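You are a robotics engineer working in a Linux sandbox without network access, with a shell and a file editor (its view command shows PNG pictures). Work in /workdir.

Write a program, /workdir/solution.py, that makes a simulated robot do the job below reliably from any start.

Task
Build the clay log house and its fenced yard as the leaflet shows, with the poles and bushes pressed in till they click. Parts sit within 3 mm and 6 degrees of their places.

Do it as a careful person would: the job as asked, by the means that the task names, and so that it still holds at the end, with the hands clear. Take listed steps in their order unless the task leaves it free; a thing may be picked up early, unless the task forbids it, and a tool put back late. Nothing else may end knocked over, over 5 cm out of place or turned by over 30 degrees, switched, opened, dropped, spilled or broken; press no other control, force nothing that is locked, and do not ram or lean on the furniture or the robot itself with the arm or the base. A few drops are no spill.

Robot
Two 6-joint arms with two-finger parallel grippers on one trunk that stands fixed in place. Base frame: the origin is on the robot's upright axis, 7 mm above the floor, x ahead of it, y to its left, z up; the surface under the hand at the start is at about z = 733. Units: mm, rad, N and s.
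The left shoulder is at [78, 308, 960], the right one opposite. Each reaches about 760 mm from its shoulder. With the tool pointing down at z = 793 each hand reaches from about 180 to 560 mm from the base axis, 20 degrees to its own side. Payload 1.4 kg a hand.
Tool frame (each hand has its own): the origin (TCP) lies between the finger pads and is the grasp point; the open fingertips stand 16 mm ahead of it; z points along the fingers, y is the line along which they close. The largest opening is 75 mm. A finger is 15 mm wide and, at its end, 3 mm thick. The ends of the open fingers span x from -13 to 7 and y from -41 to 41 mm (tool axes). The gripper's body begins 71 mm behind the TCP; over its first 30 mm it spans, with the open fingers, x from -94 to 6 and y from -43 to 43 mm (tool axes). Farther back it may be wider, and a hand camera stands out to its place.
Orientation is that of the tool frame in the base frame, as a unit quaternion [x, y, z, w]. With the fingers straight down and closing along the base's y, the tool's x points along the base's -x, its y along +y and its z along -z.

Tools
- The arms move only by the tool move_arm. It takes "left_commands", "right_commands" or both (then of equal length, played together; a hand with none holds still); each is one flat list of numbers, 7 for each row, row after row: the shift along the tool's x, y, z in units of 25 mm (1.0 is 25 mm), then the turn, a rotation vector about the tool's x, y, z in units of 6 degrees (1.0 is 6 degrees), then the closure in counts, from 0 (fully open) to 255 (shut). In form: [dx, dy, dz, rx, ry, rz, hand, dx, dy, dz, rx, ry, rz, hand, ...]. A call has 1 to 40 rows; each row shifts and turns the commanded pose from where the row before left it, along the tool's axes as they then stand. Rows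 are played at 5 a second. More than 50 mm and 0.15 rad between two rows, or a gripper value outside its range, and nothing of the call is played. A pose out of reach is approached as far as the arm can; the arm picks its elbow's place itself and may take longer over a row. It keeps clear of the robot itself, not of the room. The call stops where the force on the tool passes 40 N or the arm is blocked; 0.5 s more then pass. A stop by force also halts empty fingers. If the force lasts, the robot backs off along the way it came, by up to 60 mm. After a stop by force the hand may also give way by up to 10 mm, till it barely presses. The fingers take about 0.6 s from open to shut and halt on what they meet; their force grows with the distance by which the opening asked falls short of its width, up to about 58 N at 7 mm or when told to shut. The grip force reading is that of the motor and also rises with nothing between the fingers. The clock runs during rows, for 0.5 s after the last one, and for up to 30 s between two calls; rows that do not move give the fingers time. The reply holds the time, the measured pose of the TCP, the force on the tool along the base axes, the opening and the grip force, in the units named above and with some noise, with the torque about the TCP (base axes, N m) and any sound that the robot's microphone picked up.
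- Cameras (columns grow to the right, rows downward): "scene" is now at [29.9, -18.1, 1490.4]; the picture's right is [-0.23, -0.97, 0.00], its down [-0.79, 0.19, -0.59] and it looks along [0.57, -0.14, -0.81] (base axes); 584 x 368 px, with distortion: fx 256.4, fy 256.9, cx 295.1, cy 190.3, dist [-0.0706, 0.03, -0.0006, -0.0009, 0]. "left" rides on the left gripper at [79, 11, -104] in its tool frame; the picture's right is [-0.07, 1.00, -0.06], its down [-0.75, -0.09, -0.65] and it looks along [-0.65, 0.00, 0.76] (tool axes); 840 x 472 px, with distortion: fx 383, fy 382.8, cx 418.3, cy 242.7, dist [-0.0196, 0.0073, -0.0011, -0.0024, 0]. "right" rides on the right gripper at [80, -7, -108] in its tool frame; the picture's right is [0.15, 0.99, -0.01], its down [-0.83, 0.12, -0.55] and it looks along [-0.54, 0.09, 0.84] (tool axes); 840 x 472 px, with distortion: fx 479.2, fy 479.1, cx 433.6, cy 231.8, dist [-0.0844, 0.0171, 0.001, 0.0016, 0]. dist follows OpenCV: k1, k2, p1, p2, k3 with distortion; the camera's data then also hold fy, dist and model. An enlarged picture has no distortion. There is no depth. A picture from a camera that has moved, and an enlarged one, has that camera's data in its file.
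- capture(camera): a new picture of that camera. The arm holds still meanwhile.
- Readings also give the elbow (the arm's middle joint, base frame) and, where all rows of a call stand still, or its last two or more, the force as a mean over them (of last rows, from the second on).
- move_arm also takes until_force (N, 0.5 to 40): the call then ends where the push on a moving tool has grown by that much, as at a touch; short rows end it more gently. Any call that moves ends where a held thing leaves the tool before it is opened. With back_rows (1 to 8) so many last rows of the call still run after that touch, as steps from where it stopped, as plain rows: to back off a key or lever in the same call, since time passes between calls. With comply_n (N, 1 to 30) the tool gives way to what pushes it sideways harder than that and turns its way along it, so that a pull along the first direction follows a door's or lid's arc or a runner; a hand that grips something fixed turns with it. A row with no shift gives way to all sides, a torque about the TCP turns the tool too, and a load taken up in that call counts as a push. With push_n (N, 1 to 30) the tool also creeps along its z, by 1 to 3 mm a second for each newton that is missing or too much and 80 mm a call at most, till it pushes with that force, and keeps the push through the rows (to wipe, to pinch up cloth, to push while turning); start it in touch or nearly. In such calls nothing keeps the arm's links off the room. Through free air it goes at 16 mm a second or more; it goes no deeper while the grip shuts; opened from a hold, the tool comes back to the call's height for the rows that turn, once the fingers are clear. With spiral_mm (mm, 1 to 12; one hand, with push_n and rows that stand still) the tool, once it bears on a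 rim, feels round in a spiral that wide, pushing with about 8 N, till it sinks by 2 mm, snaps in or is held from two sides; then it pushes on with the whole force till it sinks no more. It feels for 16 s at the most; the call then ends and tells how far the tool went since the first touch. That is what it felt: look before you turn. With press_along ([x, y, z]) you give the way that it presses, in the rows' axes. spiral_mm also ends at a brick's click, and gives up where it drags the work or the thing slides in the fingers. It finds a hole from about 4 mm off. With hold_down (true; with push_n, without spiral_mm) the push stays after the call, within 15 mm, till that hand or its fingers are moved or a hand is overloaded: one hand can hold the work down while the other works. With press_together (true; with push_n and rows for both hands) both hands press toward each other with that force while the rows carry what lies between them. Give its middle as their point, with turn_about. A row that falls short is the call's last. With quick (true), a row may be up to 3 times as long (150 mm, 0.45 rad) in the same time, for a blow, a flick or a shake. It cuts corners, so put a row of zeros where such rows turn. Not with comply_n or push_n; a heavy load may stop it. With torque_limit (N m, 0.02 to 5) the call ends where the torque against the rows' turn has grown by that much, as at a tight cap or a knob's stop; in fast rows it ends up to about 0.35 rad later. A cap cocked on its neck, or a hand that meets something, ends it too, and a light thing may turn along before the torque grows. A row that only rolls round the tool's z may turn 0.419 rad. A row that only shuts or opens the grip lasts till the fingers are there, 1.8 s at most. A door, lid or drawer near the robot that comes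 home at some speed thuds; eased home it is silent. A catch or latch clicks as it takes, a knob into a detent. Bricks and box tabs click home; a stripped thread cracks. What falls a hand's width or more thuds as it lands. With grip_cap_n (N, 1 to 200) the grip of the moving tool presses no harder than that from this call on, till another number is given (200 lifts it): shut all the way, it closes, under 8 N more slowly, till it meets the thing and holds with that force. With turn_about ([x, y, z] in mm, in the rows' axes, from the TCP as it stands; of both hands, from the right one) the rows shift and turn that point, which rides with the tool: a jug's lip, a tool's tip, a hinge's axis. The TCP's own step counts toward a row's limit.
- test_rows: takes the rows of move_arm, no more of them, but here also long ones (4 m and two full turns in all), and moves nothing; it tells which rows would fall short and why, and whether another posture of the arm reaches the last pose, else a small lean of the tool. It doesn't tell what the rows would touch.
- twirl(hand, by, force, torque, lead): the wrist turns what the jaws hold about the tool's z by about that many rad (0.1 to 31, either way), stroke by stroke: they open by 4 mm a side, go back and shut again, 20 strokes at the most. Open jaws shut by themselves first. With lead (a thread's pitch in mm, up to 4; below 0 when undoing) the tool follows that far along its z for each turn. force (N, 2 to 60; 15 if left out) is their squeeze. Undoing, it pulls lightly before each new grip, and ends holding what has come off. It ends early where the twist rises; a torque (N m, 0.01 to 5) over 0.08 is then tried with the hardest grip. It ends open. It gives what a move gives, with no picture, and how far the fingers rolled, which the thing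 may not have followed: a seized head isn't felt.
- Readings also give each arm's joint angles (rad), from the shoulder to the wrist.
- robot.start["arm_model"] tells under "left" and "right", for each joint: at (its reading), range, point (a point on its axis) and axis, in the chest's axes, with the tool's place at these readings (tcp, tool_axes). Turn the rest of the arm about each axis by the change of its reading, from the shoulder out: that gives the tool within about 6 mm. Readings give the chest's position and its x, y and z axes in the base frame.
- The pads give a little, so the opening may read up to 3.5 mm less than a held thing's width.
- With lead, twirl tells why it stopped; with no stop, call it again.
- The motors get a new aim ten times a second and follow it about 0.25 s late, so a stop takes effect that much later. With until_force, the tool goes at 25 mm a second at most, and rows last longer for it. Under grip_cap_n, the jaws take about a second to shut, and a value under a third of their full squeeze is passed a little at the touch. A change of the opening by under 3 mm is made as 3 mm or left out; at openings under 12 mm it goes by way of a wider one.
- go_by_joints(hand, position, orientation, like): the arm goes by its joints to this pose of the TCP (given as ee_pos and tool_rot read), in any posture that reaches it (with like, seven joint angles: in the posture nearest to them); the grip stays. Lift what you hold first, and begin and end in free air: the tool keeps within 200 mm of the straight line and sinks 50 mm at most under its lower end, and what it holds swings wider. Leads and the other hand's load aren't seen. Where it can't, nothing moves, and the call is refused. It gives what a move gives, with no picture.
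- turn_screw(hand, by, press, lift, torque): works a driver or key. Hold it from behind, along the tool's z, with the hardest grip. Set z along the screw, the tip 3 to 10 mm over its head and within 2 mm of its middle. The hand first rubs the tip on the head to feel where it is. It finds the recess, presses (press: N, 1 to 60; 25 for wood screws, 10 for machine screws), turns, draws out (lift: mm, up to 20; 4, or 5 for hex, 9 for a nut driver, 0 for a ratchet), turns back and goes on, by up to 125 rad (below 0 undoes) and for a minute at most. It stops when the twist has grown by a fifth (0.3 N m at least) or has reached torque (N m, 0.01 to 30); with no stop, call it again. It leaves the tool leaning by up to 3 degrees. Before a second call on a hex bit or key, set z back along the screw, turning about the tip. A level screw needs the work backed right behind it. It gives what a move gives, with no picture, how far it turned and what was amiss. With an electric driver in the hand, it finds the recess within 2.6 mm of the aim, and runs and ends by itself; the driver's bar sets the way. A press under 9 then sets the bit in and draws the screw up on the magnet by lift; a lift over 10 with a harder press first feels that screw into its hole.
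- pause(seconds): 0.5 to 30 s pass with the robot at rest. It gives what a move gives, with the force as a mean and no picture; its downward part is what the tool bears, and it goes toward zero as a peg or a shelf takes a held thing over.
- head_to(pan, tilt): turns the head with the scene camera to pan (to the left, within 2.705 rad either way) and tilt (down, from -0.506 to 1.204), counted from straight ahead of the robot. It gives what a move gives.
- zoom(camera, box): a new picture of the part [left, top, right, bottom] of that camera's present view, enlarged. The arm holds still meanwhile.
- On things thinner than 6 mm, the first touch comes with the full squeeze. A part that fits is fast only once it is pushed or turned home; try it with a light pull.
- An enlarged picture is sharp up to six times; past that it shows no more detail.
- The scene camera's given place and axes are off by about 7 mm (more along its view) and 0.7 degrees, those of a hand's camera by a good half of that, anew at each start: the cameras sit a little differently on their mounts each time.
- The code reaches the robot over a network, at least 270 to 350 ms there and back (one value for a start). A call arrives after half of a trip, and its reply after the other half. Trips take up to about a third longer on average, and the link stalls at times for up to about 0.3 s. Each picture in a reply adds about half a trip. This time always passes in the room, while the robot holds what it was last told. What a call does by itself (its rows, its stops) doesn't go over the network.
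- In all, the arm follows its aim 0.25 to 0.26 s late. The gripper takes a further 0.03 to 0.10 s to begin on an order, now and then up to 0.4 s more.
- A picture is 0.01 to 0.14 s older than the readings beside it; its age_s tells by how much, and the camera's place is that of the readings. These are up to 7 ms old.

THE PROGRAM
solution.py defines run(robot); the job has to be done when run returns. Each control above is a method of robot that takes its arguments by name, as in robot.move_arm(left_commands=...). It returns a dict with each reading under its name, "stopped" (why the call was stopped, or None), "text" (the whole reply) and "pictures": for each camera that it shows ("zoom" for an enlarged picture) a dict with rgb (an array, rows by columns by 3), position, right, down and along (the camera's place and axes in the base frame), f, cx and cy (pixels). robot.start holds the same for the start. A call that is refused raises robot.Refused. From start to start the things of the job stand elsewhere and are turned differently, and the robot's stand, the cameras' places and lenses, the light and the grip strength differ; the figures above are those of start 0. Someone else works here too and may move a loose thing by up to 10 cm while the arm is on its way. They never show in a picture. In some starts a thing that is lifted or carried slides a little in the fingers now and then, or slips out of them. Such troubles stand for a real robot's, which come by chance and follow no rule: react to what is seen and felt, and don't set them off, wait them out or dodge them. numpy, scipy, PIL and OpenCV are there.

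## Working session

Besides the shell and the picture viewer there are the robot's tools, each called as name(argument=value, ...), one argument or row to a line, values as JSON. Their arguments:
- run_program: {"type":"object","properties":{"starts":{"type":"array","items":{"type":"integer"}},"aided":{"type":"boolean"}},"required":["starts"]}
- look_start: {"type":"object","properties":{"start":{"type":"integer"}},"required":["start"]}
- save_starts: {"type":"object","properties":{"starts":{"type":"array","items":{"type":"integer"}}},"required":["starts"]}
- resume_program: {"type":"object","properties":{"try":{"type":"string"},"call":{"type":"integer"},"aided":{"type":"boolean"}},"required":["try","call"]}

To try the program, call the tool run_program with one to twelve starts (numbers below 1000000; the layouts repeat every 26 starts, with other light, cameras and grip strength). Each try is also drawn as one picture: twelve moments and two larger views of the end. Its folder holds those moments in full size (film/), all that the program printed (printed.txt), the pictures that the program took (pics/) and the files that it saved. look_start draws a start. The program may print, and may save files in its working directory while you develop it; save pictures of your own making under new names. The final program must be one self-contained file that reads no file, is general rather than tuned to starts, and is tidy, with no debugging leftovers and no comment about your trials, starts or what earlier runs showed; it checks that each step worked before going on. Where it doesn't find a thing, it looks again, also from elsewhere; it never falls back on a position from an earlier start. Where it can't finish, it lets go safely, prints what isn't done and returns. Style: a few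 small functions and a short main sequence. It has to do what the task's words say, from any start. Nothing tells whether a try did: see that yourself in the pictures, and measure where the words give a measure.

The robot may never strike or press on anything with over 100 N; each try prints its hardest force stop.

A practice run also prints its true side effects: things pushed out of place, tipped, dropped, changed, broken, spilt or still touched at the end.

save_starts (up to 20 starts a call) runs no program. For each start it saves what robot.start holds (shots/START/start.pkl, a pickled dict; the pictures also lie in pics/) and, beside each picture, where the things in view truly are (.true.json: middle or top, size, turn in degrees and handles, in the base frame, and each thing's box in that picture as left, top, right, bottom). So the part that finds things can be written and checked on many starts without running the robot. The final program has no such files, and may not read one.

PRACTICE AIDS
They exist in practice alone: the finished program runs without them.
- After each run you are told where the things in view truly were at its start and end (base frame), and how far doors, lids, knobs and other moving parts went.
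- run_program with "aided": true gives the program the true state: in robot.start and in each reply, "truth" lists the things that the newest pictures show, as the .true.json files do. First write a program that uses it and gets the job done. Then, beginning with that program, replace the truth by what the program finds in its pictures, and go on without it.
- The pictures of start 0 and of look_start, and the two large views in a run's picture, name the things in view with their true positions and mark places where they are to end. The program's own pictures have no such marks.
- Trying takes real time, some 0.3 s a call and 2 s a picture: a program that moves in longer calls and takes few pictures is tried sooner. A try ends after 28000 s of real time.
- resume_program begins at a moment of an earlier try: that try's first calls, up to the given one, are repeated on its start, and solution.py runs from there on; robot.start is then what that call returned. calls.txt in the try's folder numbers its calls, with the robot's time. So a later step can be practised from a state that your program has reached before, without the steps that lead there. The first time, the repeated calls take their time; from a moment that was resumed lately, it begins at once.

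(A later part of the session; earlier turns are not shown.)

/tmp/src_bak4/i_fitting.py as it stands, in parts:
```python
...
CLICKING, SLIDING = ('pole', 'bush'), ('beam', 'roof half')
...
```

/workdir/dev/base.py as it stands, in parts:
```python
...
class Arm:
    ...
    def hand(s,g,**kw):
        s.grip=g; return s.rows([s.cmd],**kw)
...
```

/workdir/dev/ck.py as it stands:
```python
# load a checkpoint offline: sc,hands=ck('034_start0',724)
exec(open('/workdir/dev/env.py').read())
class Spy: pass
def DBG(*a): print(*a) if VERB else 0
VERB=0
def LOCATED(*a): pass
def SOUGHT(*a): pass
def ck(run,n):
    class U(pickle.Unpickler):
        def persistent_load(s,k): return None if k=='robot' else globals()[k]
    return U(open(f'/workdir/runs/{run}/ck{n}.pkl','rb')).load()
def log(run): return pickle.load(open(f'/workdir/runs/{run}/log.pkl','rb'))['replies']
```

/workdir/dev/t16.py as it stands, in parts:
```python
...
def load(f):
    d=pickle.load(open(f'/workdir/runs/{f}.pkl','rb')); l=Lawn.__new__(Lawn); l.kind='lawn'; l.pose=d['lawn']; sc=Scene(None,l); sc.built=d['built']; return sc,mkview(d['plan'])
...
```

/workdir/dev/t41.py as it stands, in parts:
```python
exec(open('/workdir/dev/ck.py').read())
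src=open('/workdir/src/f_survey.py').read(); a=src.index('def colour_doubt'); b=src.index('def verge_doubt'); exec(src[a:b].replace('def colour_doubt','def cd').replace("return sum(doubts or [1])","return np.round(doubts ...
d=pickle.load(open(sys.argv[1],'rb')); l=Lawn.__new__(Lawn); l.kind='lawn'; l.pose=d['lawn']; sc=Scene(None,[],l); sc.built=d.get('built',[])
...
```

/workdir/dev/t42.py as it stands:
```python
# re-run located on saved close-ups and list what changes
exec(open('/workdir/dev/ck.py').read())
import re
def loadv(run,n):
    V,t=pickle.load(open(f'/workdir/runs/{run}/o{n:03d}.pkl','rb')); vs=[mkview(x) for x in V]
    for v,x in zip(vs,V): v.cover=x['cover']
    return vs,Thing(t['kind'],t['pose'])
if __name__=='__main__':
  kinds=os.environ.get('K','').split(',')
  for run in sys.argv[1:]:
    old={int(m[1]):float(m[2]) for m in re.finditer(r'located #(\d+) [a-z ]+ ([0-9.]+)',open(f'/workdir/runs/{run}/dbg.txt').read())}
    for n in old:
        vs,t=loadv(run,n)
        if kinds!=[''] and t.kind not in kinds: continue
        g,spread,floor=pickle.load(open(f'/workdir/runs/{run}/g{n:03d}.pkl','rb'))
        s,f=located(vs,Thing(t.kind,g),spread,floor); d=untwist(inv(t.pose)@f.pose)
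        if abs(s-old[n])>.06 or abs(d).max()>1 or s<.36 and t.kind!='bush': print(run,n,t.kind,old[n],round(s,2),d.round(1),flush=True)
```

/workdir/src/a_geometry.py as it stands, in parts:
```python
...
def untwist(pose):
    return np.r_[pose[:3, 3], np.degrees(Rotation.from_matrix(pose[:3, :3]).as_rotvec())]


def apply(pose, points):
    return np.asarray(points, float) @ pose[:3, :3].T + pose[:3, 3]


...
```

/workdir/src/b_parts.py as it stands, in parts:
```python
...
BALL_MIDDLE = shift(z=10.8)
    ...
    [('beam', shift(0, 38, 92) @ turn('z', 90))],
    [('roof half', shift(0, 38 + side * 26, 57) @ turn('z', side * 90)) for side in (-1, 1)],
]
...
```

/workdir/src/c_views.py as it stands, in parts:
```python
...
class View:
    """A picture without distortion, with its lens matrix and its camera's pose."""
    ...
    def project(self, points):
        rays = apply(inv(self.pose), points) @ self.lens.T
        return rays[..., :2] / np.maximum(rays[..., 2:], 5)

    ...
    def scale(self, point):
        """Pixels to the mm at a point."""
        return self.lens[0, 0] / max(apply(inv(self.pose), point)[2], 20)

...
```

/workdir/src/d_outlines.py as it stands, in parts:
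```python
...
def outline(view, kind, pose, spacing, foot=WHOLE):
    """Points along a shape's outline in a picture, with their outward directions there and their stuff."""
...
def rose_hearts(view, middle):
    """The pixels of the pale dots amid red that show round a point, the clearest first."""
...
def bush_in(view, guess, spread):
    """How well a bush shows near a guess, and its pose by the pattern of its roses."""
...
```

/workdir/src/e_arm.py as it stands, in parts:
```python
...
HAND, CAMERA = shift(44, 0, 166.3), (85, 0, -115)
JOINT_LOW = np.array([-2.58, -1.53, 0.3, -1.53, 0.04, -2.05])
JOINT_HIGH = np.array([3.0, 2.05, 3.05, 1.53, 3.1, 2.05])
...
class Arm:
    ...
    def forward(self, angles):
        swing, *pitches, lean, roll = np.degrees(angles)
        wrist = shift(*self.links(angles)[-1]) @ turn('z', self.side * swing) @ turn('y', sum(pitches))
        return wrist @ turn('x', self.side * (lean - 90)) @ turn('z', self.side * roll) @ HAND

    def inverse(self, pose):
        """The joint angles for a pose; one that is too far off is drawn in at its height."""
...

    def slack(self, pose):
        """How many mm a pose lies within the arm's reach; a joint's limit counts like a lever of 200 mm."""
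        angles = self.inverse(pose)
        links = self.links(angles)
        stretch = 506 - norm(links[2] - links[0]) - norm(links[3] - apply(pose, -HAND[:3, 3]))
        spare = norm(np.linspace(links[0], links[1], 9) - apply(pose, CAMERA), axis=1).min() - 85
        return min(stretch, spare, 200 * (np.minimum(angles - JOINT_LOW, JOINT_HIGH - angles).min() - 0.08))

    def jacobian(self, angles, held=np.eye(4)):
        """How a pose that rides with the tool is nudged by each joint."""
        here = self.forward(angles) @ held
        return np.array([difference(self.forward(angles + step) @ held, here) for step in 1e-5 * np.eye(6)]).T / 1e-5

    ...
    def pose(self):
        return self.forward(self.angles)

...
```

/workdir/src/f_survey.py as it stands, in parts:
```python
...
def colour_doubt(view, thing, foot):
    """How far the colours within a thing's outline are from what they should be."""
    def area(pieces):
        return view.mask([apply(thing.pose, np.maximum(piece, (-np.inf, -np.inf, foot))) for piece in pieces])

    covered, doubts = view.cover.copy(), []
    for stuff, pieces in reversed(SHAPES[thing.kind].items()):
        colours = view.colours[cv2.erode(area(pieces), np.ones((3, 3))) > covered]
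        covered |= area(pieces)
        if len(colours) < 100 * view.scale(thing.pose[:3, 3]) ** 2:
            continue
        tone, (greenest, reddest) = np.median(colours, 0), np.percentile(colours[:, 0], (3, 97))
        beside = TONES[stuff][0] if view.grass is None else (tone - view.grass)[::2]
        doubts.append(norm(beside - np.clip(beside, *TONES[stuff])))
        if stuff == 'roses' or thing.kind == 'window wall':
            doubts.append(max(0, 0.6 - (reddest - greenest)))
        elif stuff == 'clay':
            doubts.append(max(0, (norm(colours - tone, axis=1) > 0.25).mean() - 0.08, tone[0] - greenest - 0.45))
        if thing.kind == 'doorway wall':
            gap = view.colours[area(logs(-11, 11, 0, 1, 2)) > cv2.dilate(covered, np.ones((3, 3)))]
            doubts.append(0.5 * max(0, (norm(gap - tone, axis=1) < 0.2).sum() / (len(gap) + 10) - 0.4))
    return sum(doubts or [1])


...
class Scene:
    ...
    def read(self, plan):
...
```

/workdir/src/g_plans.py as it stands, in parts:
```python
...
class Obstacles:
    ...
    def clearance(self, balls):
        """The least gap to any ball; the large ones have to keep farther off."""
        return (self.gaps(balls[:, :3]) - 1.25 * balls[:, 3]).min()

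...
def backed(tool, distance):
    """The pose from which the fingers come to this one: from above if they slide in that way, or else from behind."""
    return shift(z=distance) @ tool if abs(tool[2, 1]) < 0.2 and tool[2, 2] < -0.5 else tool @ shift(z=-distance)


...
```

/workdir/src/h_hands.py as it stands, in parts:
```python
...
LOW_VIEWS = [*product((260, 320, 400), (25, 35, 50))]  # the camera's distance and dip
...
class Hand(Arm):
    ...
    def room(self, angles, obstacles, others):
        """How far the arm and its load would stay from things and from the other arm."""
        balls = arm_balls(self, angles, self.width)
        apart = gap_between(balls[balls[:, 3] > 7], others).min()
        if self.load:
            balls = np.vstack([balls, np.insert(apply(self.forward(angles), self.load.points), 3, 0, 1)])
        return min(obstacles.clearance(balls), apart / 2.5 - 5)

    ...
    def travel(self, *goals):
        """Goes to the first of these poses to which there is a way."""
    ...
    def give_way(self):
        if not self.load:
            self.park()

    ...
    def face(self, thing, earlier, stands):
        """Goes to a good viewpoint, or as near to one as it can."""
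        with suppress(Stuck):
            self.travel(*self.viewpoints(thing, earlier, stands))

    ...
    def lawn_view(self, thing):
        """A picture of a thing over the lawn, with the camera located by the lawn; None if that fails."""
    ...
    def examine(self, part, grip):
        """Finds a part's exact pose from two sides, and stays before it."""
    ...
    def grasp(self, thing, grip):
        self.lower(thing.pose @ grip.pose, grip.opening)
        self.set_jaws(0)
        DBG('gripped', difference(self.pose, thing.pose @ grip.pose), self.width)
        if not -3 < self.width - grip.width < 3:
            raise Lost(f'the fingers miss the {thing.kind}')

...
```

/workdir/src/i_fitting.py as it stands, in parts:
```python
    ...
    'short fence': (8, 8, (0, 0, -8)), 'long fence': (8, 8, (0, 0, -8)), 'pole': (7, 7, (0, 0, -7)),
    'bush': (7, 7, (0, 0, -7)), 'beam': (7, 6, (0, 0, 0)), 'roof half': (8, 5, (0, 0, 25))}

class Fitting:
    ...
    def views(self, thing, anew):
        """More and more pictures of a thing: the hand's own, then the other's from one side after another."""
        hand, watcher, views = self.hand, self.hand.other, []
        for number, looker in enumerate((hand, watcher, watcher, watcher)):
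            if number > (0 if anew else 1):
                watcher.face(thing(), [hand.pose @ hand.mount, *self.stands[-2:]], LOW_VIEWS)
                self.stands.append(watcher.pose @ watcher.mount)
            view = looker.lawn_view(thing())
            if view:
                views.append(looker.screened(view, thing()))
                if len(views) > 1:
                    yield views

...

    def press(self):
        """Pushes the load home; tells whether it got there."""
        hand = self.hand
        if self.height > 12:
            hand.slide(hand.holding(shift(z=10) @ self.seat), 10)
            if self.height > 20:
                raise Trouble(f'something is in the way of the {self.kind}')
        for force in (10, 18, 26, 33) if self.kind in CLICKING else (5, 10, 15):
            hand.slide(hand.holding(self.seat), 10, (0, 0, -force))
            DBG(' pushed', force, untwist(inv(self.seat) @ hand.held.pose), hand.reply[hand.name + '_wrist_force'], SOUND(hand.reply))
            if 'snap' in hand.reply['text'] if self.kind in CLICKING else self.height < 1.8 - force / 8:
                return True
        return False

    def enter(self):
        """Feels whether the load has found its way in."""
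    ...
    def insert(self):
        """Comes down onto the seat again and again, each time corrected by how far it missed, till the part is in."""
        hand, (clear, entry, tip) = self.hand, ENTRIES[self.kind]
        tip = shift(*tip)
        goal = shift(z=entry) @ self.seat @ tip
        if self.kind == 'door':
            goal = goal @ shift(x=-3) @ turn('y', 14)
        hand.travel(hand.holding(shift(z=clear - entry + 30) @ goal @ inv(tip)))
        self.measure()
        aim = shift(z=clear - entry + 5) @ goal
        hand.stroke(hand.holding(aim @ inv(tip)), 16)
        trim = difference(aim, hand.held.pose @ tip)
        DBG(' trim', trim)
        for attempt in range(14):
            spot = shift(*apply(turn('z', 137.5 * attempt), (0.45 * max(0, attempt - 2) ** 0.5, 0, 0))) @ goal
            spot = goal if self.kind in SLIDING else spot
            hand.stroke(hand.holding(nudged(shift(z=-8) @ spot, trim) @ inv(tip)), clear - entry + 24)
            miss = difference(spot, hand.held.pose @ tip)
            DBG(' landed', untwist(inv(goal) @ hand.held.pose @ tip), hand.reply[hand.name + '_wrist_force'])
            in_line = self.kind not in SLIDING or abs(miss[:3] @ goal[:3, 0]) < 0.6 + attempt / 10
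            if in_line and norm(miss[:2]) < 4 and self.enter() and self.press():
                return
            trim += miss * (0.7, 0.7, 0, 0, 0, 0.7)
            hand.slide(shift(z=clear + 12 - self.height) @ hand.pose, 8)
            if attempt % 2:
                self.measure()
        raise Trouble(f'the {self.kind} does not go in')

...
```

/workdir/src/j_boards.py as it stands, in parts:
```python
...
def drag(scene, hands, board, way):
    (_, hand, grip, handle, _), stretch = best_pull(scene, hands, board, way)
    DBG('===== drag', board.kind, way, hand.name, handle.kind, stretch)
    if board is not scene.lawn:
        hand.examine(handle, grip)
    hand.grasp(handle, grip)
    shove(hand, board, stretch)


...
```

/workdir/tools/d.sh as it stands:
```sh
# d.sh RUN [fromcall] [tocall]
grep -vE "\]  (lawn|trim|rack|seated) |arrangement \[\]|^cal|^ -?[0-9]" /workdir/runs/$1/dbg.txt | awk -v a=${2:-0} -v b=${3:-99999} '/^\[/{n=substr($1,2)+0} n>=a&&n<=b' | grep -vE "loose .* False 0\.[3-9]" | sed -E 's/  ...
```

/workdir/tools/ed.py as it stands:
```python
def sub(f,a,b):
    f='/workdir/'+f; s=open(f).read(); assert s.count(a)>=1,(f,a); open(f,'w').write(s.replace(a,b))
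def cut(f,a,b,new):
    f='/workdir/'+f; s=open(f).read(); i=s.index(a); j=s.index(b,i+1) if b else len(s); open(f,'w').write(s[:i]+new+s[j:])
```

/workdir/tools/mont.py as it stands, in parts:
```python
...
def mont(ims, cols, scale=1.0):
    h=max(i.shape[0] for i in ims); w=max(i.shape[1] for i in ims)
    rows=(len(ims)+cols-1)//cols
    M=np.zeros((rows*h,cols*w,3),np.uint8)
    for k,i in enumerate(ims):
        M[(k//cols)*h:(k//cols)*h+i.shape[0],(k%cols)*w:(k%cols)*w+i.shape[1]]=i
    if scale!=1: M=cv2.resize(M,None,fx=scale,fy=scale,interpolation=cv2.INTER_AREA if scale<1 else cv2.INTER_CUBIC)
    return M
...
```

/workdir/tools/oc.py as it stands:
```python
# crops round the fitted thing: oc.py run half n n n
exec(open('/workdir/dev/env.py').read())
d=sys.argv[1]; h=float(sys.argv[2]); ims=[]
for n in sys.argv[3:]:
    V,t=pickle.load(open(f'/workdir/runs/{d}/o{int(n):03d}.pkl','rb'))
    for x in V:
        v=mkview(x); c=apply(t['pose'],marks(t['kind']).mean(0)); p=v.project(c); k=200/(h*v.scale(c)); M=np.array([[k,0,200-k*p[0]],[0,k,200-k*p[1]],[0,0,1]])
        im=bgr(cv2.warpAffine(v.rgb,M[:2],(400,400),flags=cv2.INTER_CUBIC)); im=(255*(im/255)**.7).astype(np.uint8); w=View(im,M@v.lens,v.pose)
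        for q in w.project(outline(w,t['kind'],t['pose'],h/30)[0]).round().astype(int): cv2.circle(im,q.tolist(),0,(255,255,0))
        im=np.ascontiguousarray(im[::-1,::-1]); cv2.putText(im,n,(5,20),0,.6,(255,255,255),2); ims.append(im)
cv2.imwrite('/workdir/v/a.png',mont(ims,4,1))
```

View /workdir/v/a.png

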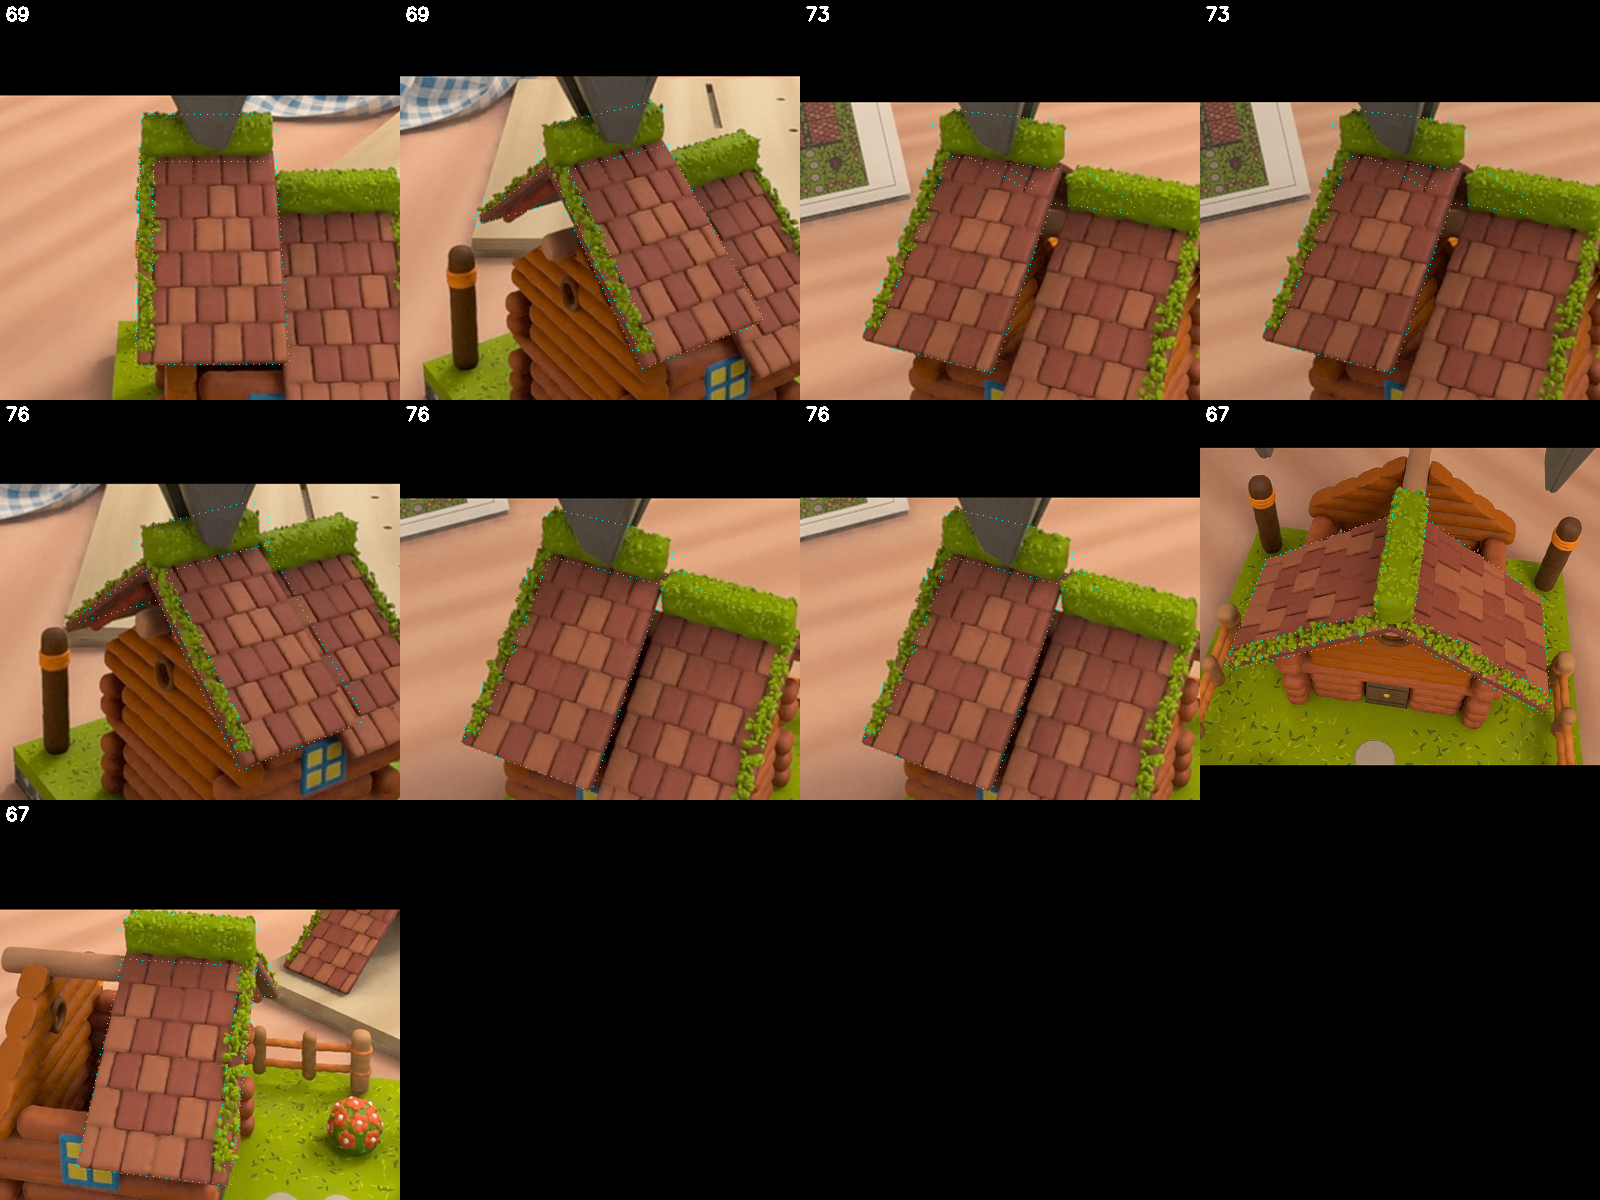

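```bash
cd /workdir; cp -r src /tmp/src_bak5; cat > /tmp/e.py <<'E'
exec(open('/workdir/tools/ed.py').read())
f='src/i_fitting.py'
sub(f,"watcher.face(thing(), [hand.pose @ hand.mount, *self.stands[-2:]], LOW_VIEWS)","watcher.face(thing(), [view.pose for view in views] + self.stands[-2:], LOW_VIEWS)")
sub(f,"'roof half': (8, 5, (0, 0, 25))","'roof half': (16, 6.5, (0, 0, 25))")
sub(f,"def press(self):","def press(self, leeway):")
sub(f,"self.height < 1.8 - force / 8:","self.height < 1.8 + leeway - force / 8:")
sub(f,"""            spot = goal if self.kind in SLIDING else spot
""","""            spot = goal if self.kind == 'beam' else spot
""")
sub(f,"in_line = self.kind not in SLIDING or","in_line = self.kind != 'beam' or")
sub(f,"self.enter() and self.press():","self.enter() and self.press(attempt / 12):")
sub('src/b_parts.py',"38 + side * 26, 57","38 + side * 25.7, 57")
sub('src/f_survey.py',"len(colours) < 100 *","len(colours) < 60 *")
sub('src/f_survey.py',"doubts or [1]","doubts or [0.3]")
f='src/e_arm.py'
cut(f,'    def slack(self','    def jacobian','''    def camera_room(self, angles):
        """How far the camera stays from the upper arm."""
        upper_arm = np.linspace(*self.links(angles)[:2], 9)
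        return norm(upper_arm - apply(self.forward(angles), CAMERA), axis=1).min() - 85

    def slack(self, pose):
        """How many mm a pose lies within the arm's reach; a joint's limit counts like a lever of 200 mm."""
        angles = self.inverse(pose)
        links = self.links(angles)
        stretch = 506 - norm(links[2] - links[0]) - norm(links[3] - apply(pose, -HAND[:3, 3]))
        least = min(stretch, 200 * (np.minimum(angles - JOINT_LOW, JOINT_HIGH - angles).min() - 0.08))
        return least if least < 0 else min(least, self.camera_room(angles))

''')
sub('src/h_hands.py',"return min(obstacles.clearance(balls), apart / 2.5 - 5)","return min(obstacles.clearance(balls), apart / 2.5 - 5, 4 * self.camera_room(angles) + 10)")
sub('src/j_boards.py',"""    if board is not scene.lawn:
        hand.examine(handle, grip)
    hand.grasp(handle, grip)
""","""    if board is scene.lawn:
        hand.other.give_way()
        hand.travel(backed(handle.pose @ grip.pose, 50))
        hand.lawn_view(handle)
    else:
        hand.examine(handle, grip)
    hand.grasp(handle, grip)
""")
E
python3 /tmp/e.py; grep -n SLIDING src/*.py; bash tools/d.sh 035_start9 465 700; python3 tools/o.py 035_start9 0.5 36 39 44 45
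```

```text
src/g_plans.py:91:ROUND, CLICKING, SLIDING = ('pole', 'bush', 'dowel'), ('pole', 'bush'), ('beam', 'roof half')
src/k_main.py:8:    if part.kind in (*SLIDING, 'bush') and holds and onward:
src/k_main.py:11:        if other is not part and other.kind in (*SLIDING, 'bush') and norm(other.middle - part.middle) < 130:
[470] located #35 bush 0.3 [0.4 -1.2 1.3 0.7 0.4 0 ] 0.53 0.48 
[474] gripped [-1.4 -0.2 -0.7 0.2 0.7 -0.3] 20.9
[475] fetched bush right 3.52
[478] TROUBLE Trouble('stopped (right hand): the held thing left the tool; the commanded pose is now the measured one') heed < jump < travel < insert < _dropping < place_part | time_s: 692.2
ckpt 478
[488] sought #36 bush 0.33 [305.4 -12.7 771.7 -0.2 178.8 0.7] 
[503] surveyed; missing [] wall [554 -13.9]
[507] located #37 bush 0 [0 0 -0 0 0 0.] 0.00 0.00 
[507] located #38 bush 0.29 [-5.2 21.9 2.4 -0.1 0.3 -10 ] 0.07 0.37 0.07 0.23 
[516] gripped [-0.2 -0.2 2 -0.1 -0.1 0.2] 8.3
[516] TROUBLE Lost('the fingers miss the bush') grasp < take < fetch < place_part | 
ckpt 516
[525] sought #39 bush 0.33 [309.8 9.8 768.3 0.2 179.8 -6.2] 
[540] surveyed; missing [] wall [554 -13.9]
[545] located #40 bush 0 [0 -0 0 0 -0 -0.] 0.00 0.00 
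[545] located #41 bush 0.3 [-1.5 0.4 1.1 -0.6 -0.5 -0.1] 0.30 0.06 0.09 0.06 
[551] located #42 bush 0 [0 0 0 0 0 0.] 0.00 0.00 
[551] located #43 bush 0.42 [0.7 -0.1 0.7 0.2 0.3 0.1] 0.42 0.38 0.40 0.33 
[561] gripped [-3.5 -3.1 6.6 -0.3 1.1 -0.1] 7.6
[561] TROUBLE Lost('the fingers miss the bush') grasp < take < fetch < place_part | 
ckpt 561
[570] sought #44 bush 0 [310.8 9.4 766.6 171.8 53.4 -0.6] 
[572] sought #45 bush 0.23 [395.5 -94.1 785.7 -161.7 -31.3 53.8] 
[587] loose bush False 0.02 [509.6 158.9 753.8]
[587] loose bush True 0.05 [332.5 -11.2 757.4]
[587] surveyed; missing ['bush'] wall [554 -13.9]
[595] loose bush True 0.17 [369.8 -63.2 756.5]
[601] located #46 bush 0.23 [-4.7 -8.4 20.7 80 117.9 -0 ] 0.23 0.00 
[607] located #47 bush 0 [-0 0 0 -0 0 0.] 0.00 0.00 
[607] located #48 bush 0.46 [-1.5 -2.2 1.2 0.6 0 0.2] 0.46 0.47 0.42 0.46 
[612] gripped [-1 0.2 0.4 -0 0 0.1] 22.0
[613] fetched bush right 1.33
[628] located #49 bush 0 [0 0 0 0 0 0.] 0.00 0.00 
[628] located #50 bush 0.52 [-6.7 1.6 0.8 0.1 -0.2 -9.8] 0.26 0.50 0.54 0.56 
[632] gripped [-0.3 -0.3 0 -0.1 0.3 -0.1] 22.3
[633] fetched bush right 0.69
[647] located #51 bush 0 [-0 -0 0 0 0 -0.] 0.00 0.00 
[647] located #52 bush 0.53 [1.8 7.3 -0.8 -0.3 -0.3 -0.1] 0.27 0.53 0.52 0.55 
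[653] gripped [0 -0.6 0 0.1 0.2 -0.1] 21.6
[654] fetched bush right 0.7
[668] located #53 bush 0.18 [-2.4 0.1 -1.2 -10.9 10.4 -0 ] 0.18 0.18 
[668] TROUBLE Lost('the bush is not where it was') examine < fetch < place_part | 
ckpt 668
```

View /workdir/v/a.png

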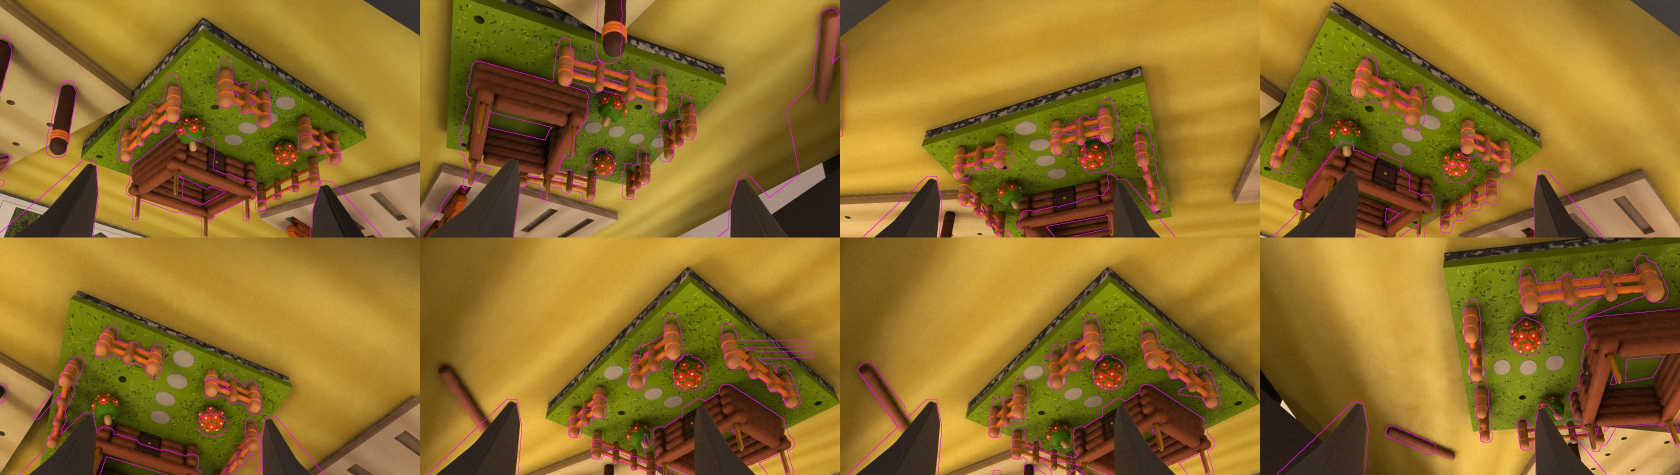

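```bash
cd /workdir; bash tools/d.sh 035_start6 560 760; grep -h -A2 "fetched bush" runs/03[3-5]*/dbg.txt | grep located | cut -c1-120; grep -h -A3 "fetched bush" runs/03[3-5]*/dbg.txt | grep located | grep -E "\] 0\.[0-9]+ *(true|$)" | cut -c1-100
```

```text
[561] located #40 long fence 0.66 [0.1 -0.4 0.7 -0.7 -0.2 0.3] 0.66 0.66 0.66 0.67 
ckpt 561
[561] ===== bush
[566] located #41 bush 0.3 [-1.8 6.4 -0.1 36.4 -9.8 0 ] 0.31 0.47 
[573] located #42 bush 0.3 [-2.4 5.1 0.3 0.3 0.8 0 ] 0.47 0.38 
[579] located #43 bush 0.3 [-1.5 -5.4 -4.7 -23.4 -2.3 -0 ] 0.50 0.37 
[588] gripped [-0.2 -1.4 -0.1 -0.4 0 -0.1] 21.6
[589] fetched bush right 5.43
[593] located #44 bush 0.3 [0.3 1.6 -0.9 1.1 1.5 -0 ] 0.37 
[598] landed [6.6 -0.9 -0.5 -0.6 -1.7 -0 ] [-1.4, -1.1, 4.0]
[601] landed [0.8 1.6 -3.3 -0 -1.3 0.6] [0.5, 0.9, 2.4]
[602] probed [-0.3 2.6 -1 0.1 -1.1 0.7] [-0.2, 0.3, 6.8]
[603] pushed 10 [-1.9 2.6 -1.6 0.5 0.8 0.1] [-0.3, 2.3, 3.2] []
[604] pushed 18 [-6.7 4.3 -5 0.7 1.5 0.1] [2.9, 2.7, 12.1] []
[605] pushed 26 [-9.1 5.4 -10.5 0.9 2.1 0.5] [0.8, 2.8, 19.8] ['heard: snap']
ckpt 609
[609] ===== bush
[615] located #45 bush 0.3 [-1.3 0.7 0.9 -0.7 1.1 -0 ] 0.39 0.40 
[619] gripped [-1.1 -0.5 -0.4 0 0.3 -0.1] 21.8
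[620] fetched bush right 8.95
[624] located #46 bush 0.26 [-1.8 -2.8 -0.9 -3.5 7.4 -0 ] 0.26 
[625] TROUBLE Trouble('the bush has slid too far in the fingers') measure < insert < _dropping < place_part | 
ckpt 625
[642] surveyed; missing [] wall [602 4.6]
[642] fetched bush right 3.31
[654] located #47 bush 0.24 [-1.9 1.1 8.3 0.7 37.2 -0 ] 0.17 0.24 
[659] gripped [-1.8 -0.2 -2 -0.2 0.3 0.3] 21.1
[660] fetched bush right 3.84
[673] located #48 bush 0.3 [-0.5 2.4 1.2 -0.7 0.4 0 ] 0.31 0.49 
[676] gripped [0.2 -0.4 -0.7 0.1 -0.1 -0.1] 21.4
[677] fetched bush right 2.74
[681] located #49 bush 0.3 [-2.6 0.1 -0.2 -1.6 13.4 -0 ] 0.31 
[682] TROUBLE Trouble('the bush has slid too far in the fingers') measure < insert < _dropping < place_part | 
ckpt 682
[699] surveyed; missing [] wall [602 4.6]
[699] fetched bush right 4.84
[701] located #50 bush 0.3 [3.9 0.9 1.4 1.8 -11.6 0 ] 0.42 
[706] landed [0.5 0.7 -7.2 0.3 0.3 0.1] [-0.6, -0.5, 4.3]
[707] pushed 10 [-0.5 1.2 -1 0.2 0.6 -0 ] [2.9, 1.9, 9.6] []
[708] pushed 18 [-2.7 3.2 -3 0.1 0.5 0.1] [-2.0, -0.6, 18.2] []
[709] pushed 26 [-4.8 4.9 -6.1 0.8 1.4 0.2] [-3.8, -0.9, 24.2] ['heard: snap']
ckpt 713
[713] ===== pole
[717] located #51 pole 0.61 [0.9 -4.1 -1.9 -0.7 -0.3 -3.3] 0.43 0.63 0.59 0.64 
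[722] gripped [-0.1 -0.7 -0.8 -0.2 0.1 0 ] 10.8
[723] fetched pole right 0.02
[729] located #52 pole 0.65 [-2.7 -0.1 -1.1 0 2.1 -0.1] 0.66 0.66 0.66 0.66 
[733] landed [0.1 -0.3 -5.2 0.2 -0.1 -0.1] [-0.8, 1.4, 7.5]
[734] pushed 10 [-0.9 -1.3 1.4 0.1 -0.1 -0 ] [-0.8, -0.8, 13.0] []
[735] pushed 18 [0.1 -1.7 0.1 -0.1 -0.1 0.2] [-0.8, 0.2, 19.7] ['heard: snap']
ckpt 739
[739] ===== pole
[744] located #53 pole 0.65 [0.6 -2.5 -3.3 -0.8 -0.2 3.4] 0.48 0.62 0.62 0.68 
[748] gripped [-1.1 -1.3 -0.3 -0.1 0.1 -0 ] 10.8
[749] fetched pole right 0.03
[755] located #54 pole 0.68 [-2.1 0.4 0.3 1.3 -0.2 -0 ] 0.67 0.66 0.69 0.68 
[759] landed [-1.3 0.1 -5 0.3 0.3 0 ] [0.5, 2.3, 5.0]
[760] pushed 10 [-1 -0.8 0.4 -0.4 -0.3 0.2] [-1.1, -1.7, 10.6] []
[515 742s] located #39 bush 0.3 [-0.2  0.1 -1.2  0.8 -0.1  0. ] 0.44 
[558 806s] located #41 bush 0.3 [ -1.4   1.6  -0.2 -34.4  -8.    0. ] 0.40 0.44 
[568 819s] located #42 bush 0.3 [-0.7  0.1  1.2 -0.3 -0.6  0. ] 0.44 
[535 788s] located #39 bush 0.3 [-0.6 -1.6  2.6 -2.4  1.5  0. ] 0.51 0.42 
[548 806s] located #40 bush 0.3 [ 0.6  0.4 -1.   0.5 -0.6 -0. ] 0.42 
[593 879s] located #42 bush 0.3 [ 0.3 -1.1 -0.1  0.   0.4 -0. ] 0.48 0.47 
[602 893s] located #43 bush 0.3 [ 1.   1.4 -0.7  0.1 -0.6  0. ] 0.48 
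[453 691s] located #35 bush 0.3 [ 5.4 -0.6 -2.6 -2.4  4.3 -0. ] 0.38 
[484 746s] located #36 bush 0.3 [ 14.5  -1.6  12.6  -6.8 -81.6  -0. ] 0.44 
[709 1122s] located #48 bush 0.3 [ 1.  -2.4  0.5  1.8 -0.2 -0. ] 0.47 0.47 
[717 1133s] located #49 bush 0.3 [-0.2  0.3 -1.1  1.2 -0.6  0. ] 0.43 
[743 1174s] located #50 bush 0.3 [-0.1 -0.1  0.1  0.4 -0.  -0. ] 0.43 
[769 1215s] located #51 bush 0.3 [-0.3  0.   0.2 -0.1 -0.1  0. ] 0.45 
[593 922s] located #41 bush 0.3 [ 1.  -0.2 -0.6 -4.7 -1.5 -0. ] 0.44 
[648 1012s] located #43 bush 0.3 [-1.2 -0.5  1.9  3.1 -1.   0. ] 0.35 0.46 
[657 1025s] located #44 bush 0.3 [-0.  -0.7 -1.2 -1.3  2.9 -0. ] 0.35 
[593 813s] located #44 bush 0.3 [ 0.3  1.6 -0.9  1.1  1.5 -0. ] 0.37 
[624 857s] located #46 bush 0.26 [-1.8 -2.8 -0.9 -3.5  7.4 -0. ] 0.26 
[654 901s] located #47 bush 0.24 [-1.9  1.1  8.3  0.7 37.2 -0. ] 0.17 0.24 
[673 936s] located #48 bush 0.3 [-0.5  2.4  1.2 -0.7  0.4  0. ] 0.31 0.49 
[681 947s] located #49 bush 0.3 [-2.6  0.1 -0.2 -1.6 13.4 -0. ] 0.31 
[701 977s] located #50 bush 0.3 [  3.9   0.9   1.4   1.8 -11.6   0. ] 0.42 
[547 778s] located #42 bush 0.3 [ -6.1  -6.9  -7.6  47.  -19.2  -0. ] 0.49 0.35 
[555 788s] located #43 bush 0.3 [-0.7 -0.9 -5.4 -9.1 -1.1 -0. ] 0.38 0.39 
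[578 820s] located #44 bush 0.3 [ -0.5  -0.7  -2.  -22.9  -4.6   0. ] 0.41 0.48 
[588 834s] located #45 bush 0.3 [-0.4  0.3 -0.7  0.3 -0.4  0. ] 0.47 
[640 906s] located #48 bush 0.3 [-4.7  0.2 -2.2  1.1 -0.3  0. ] 0.50 0.46 
[648 918s] located #49 bush 0.3 [ 2.1  0.9 -0.5  1.5  0.9  0. ] 0.30 
[556 814s] located #39 bush 0.3 [ -2.2   1.7  -1.  -24.6  -3.1   0. ] 0.50 0.47 
[565 826s] located #40 bush 0.3 [ 0.7 -0.5 -0.4 -0.5 -0.5  0. ] 0.40 
[598 874s] located #42 bush 0.3 [-0.   0.  -3.2  3.  -0.3  0. ] 0.44 
[419 602s] located #32 bush 0.3 [ 2.   0.2 -0.4  2.9  0.1 -0. ] 0.43 
[470 679s] located #35 bush 0.3 [ 0.4 -1.2  1.3  0.7  0.4  0. ] 0.53 0.48 
[628 906s] located #49 bush 0 [0. 0. 0. 0. 0. 0.] 0.00 0.00 
[628 906s] located #50 bush 0.52 [-6.7  1.6  0.8  0.1 -0.2 -9.8] 0.26 0.50 0.54 0.56 
[647 932s] located #51 bush 0 [-0. -0.  0.  0.  0. -0.] 0.00 0.00 
[647 932s] located #52 bush 0.53 [ 1.8  7.3 -0.8 -0.3 -0.3 -0.1] 0.27 0.53 0.52 0.55 
[668 962s] located #53 bush 0.18 [ -2.4   0.1  -1.2 -10.9  10.4  -0. ] 0.18 0.18 
[515 742s] located #39 bush 0.3 [-0.2  0.1 -1.2  0.8 -0.1  0. ] 0.44 
[568 819s] located #42 bush 0.3 [-0.7  0.1  1.2 -0.3 -0.6  0. ] 0.44 
[548 806s] located #40 bush 0.3 [ 0.6  0.4 -1.   0.5 -0.6 -0. ] 0.42 
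[602 893s] located #43 bush 0.3 [ 1.   1.4 -0.7  0.1 -0.6  0. ] 0.48 
[453 691s] located #35 bush 0.3 [ 5.4 -0.6 -2.6 -2.4  4.3 -0. ] 0.38 
[484 746s] located #36 bush 0.3 [ 14.5  -1.6  12.6  -6.8 -81.6  -0. ] 0.44 
[717 1133s] located #49 bush 0.3 [-0.2  0.3 -1.1  1.2 -0.6  0. ] 0.43 
[743 1174s] located #50 bush 0.3 [-0.1 -0.1  0.1  0.4 -0.  -0. ] 0.43 
[769 1215s] located #51 bush 0.3 [-0.3  0.   0.2 -0.1 -0.1  0. ] 0.45 
[593 922s] located #41 bush 0.3 [ 1.  -0.2 -0.6 -4.7 -1.5 -0. ] 0.44 
[657 1025s] located #44 bush 0.3 [-0.  -0.7 -1.2 -1.3  2.9 -0. ] 0.35 
[593 813s] located #44 bush 0.3 [ 0.3  1.6 -0.9  1.1  1.5 -0. ] 0.37 
[624 857s] located #46 bush 0.26 [-1.8 -2.8 -0.9 -3.5  7.4 -0. ] 0.26 
[681 947s] located #49 bush 0.3 [-2.6  0.1 -0.2 -1.6 13.4 -0. ] 0.31 
[701 977s] located #50 bush 0.3 [  3.9   0.9   1.4   1.8 -11.6   0. ] 0.42 
[588 834s] located #45 bush 0.3 [-0.4  0.3 -0.7  0.3 -0.4  0. ] 0.47 
[648 918s] located #49 bush 0.3 [ 2.1  0.9 -0.5  1.5  0.9  0. ] 0.30 
[565 826s] located #40 bush 0.3 [ 0.7 -0.5 -0.4 -0.5 -0.5  0. ] 0.40 
[598 874s] located #42 bush 0.3 [-0.   0.  -3.2  3.  -0.3  0. ] 0.44 
[419 602s] located #32 bush 0.3 [ 2.   0.2 -0.4  2.9  0.1 -0. ] 0.43 
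```

```bash
cd /workdir; python3 tools/oc.py 035_start6 25 44 46 49 50 45 47 48 43
```

```text
(no output)
```

View /workdir/v/a.png

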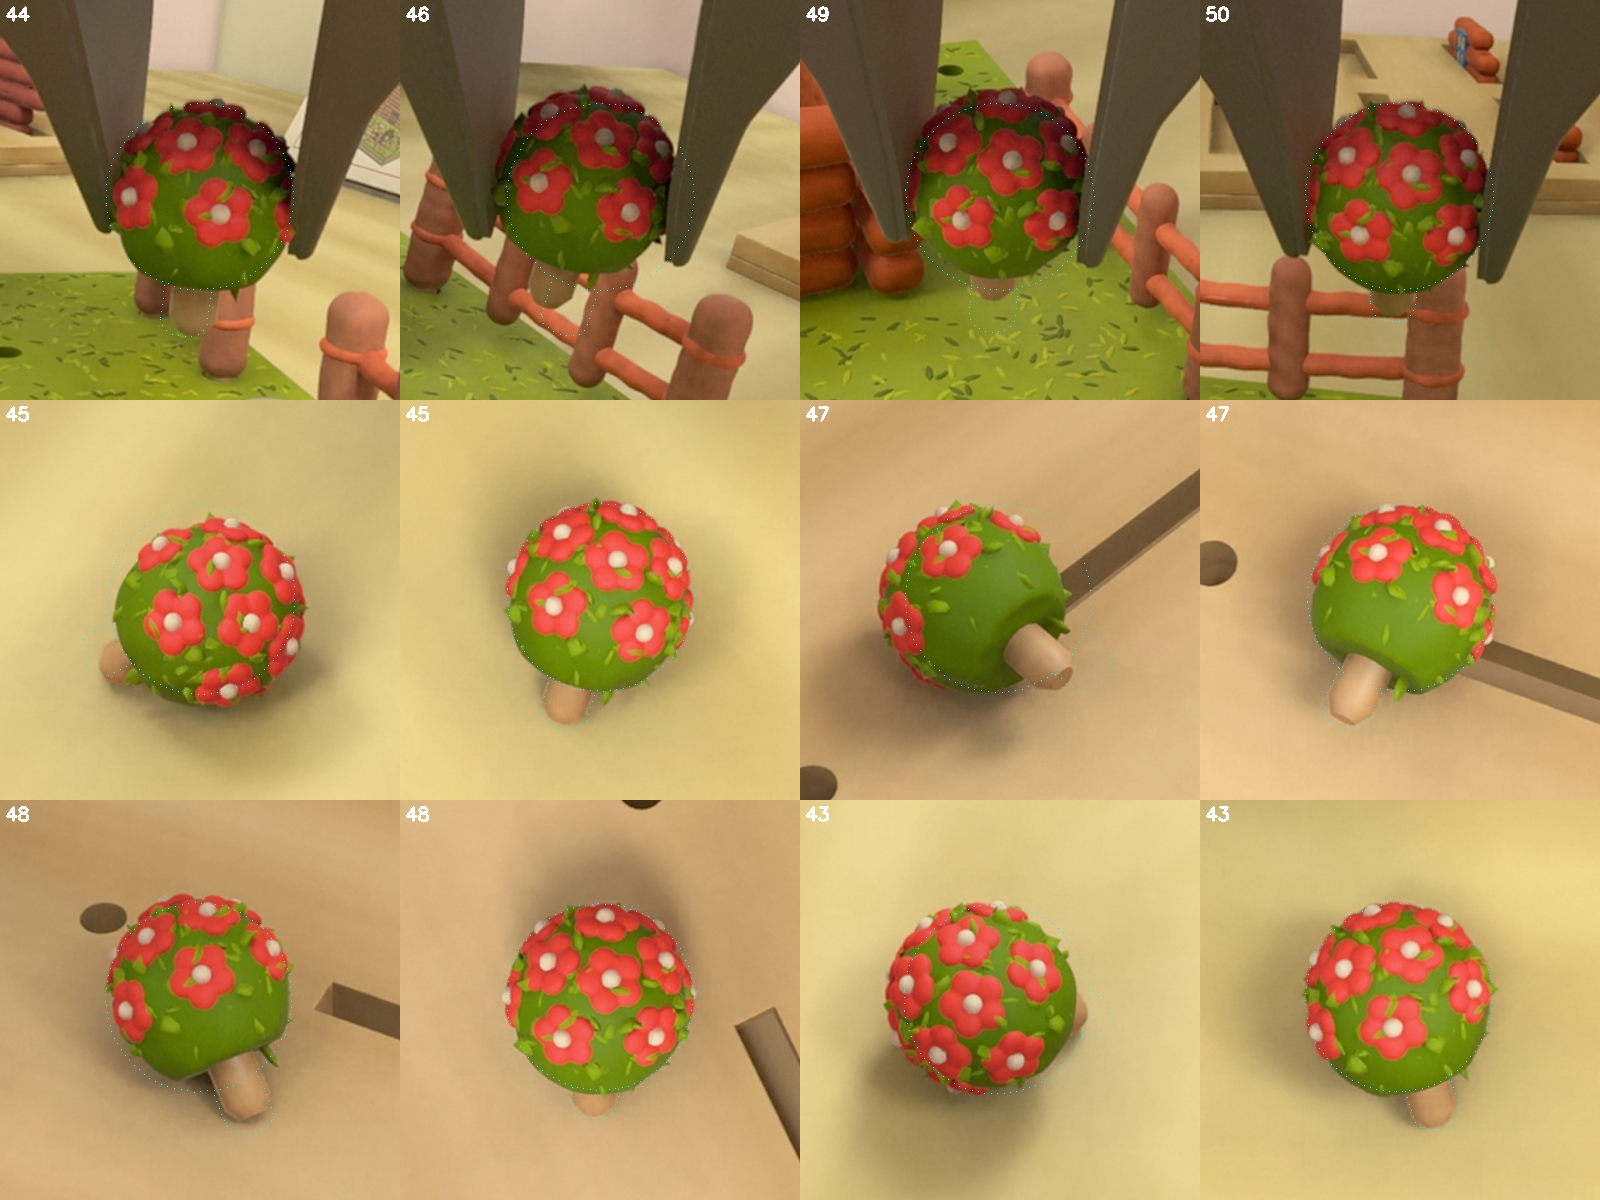

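```bash
cd /workdir; cat > dev/t43.py <<'E'
__name__='x'
exec(open('/workdir/dev/t42.py').read())
ims=[]
for a in sys.argv[1:]:
    run,n=a.split(':'); n=int(n); vs,t=loadv(run,n); g,spread,floor=pickle.load(open(f'/workdir/runs/{run}/g{n:03d}.pkl','rb'))
    for v in vs[-1:]:
        c=(g@BALL_MIDDLE)[:3,3]; H=rose_hearts(v,c); s,pose=bush_in(v,g,spread[0]); print(a,round(s,2),len(H),untwist(inv(g@BALL_MIDDLE)@pose@BALL_MIDDLE),v.scale(c))
        p=v.project(c); k=250/(20*v.scale(c)); M=np.array([[k,0,250-k*p[0]],[0,k,250-k*p[1]],[0,0,1]])
        im=bgr(cv2.warpAffine(v.rgb,M[:2],(500,500),flags=cv2.INTER_CUBIC)); im=(255*(im/255)**.7).astype(np.uint8); w=View(im,M@v.lens,v.pose)
        for q in w.project(outline(w,'bush',pose,1)[0]).round().astype(int): cv2.circle(im,q.tolist(),1,(255,255,0))
        for q in w.project(outline(w,'bush',g,1)[0]).round().astype(int): cv2.circle(im,q.tolist(),0,(255,255,255))
        for h in H: cv2.drawMarker(im,(M@[*h,1])[:2].round().astype(int).tolist(),(255,0,0),0,12)
        im=np.ascontiguousarray(im[::-1,::-1]); cv2.putText(im,a,(5,20),0,.6,(255,255,255),2); ims.append(im)
cv2.imwrite('/workdir/v/a.png',mont(ims,3,1))
E
python3 dev/t43.py 035_start6:44 035_start6:46 035_start6:49 035_start6:50 035_start7:49 035_start11:44
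```

```text
035_start6:44 0.37 9 [ 0.55  1.34 -0.94  1.13  1.52 -0.  ] 5.7427804352055425
035_start6:46 0.26 10 [-0.42 -2.11 -0.97 -3.54  7.39 -0.  ] 5.992998497718112
035_start6:49 0.31 10 [-0.06  0.36 -0.45 -1.55 13.39 -0.  ] 6.2479156565038965
035_start6:50 0.42 10 [  1.72   0.56   1.15   1.83 -11.63   0.  ] 5.725388798276337
035_start7:49 0.3 10 [ 2.24  0.64 -0.53  1.47  0.92  0.  ] 6.104719839159256
035_start11:44 0.35 9 [ 0.52 -0.41 -1.17 -1.32  2.9  -0.  ] 6.2294726777730745
```

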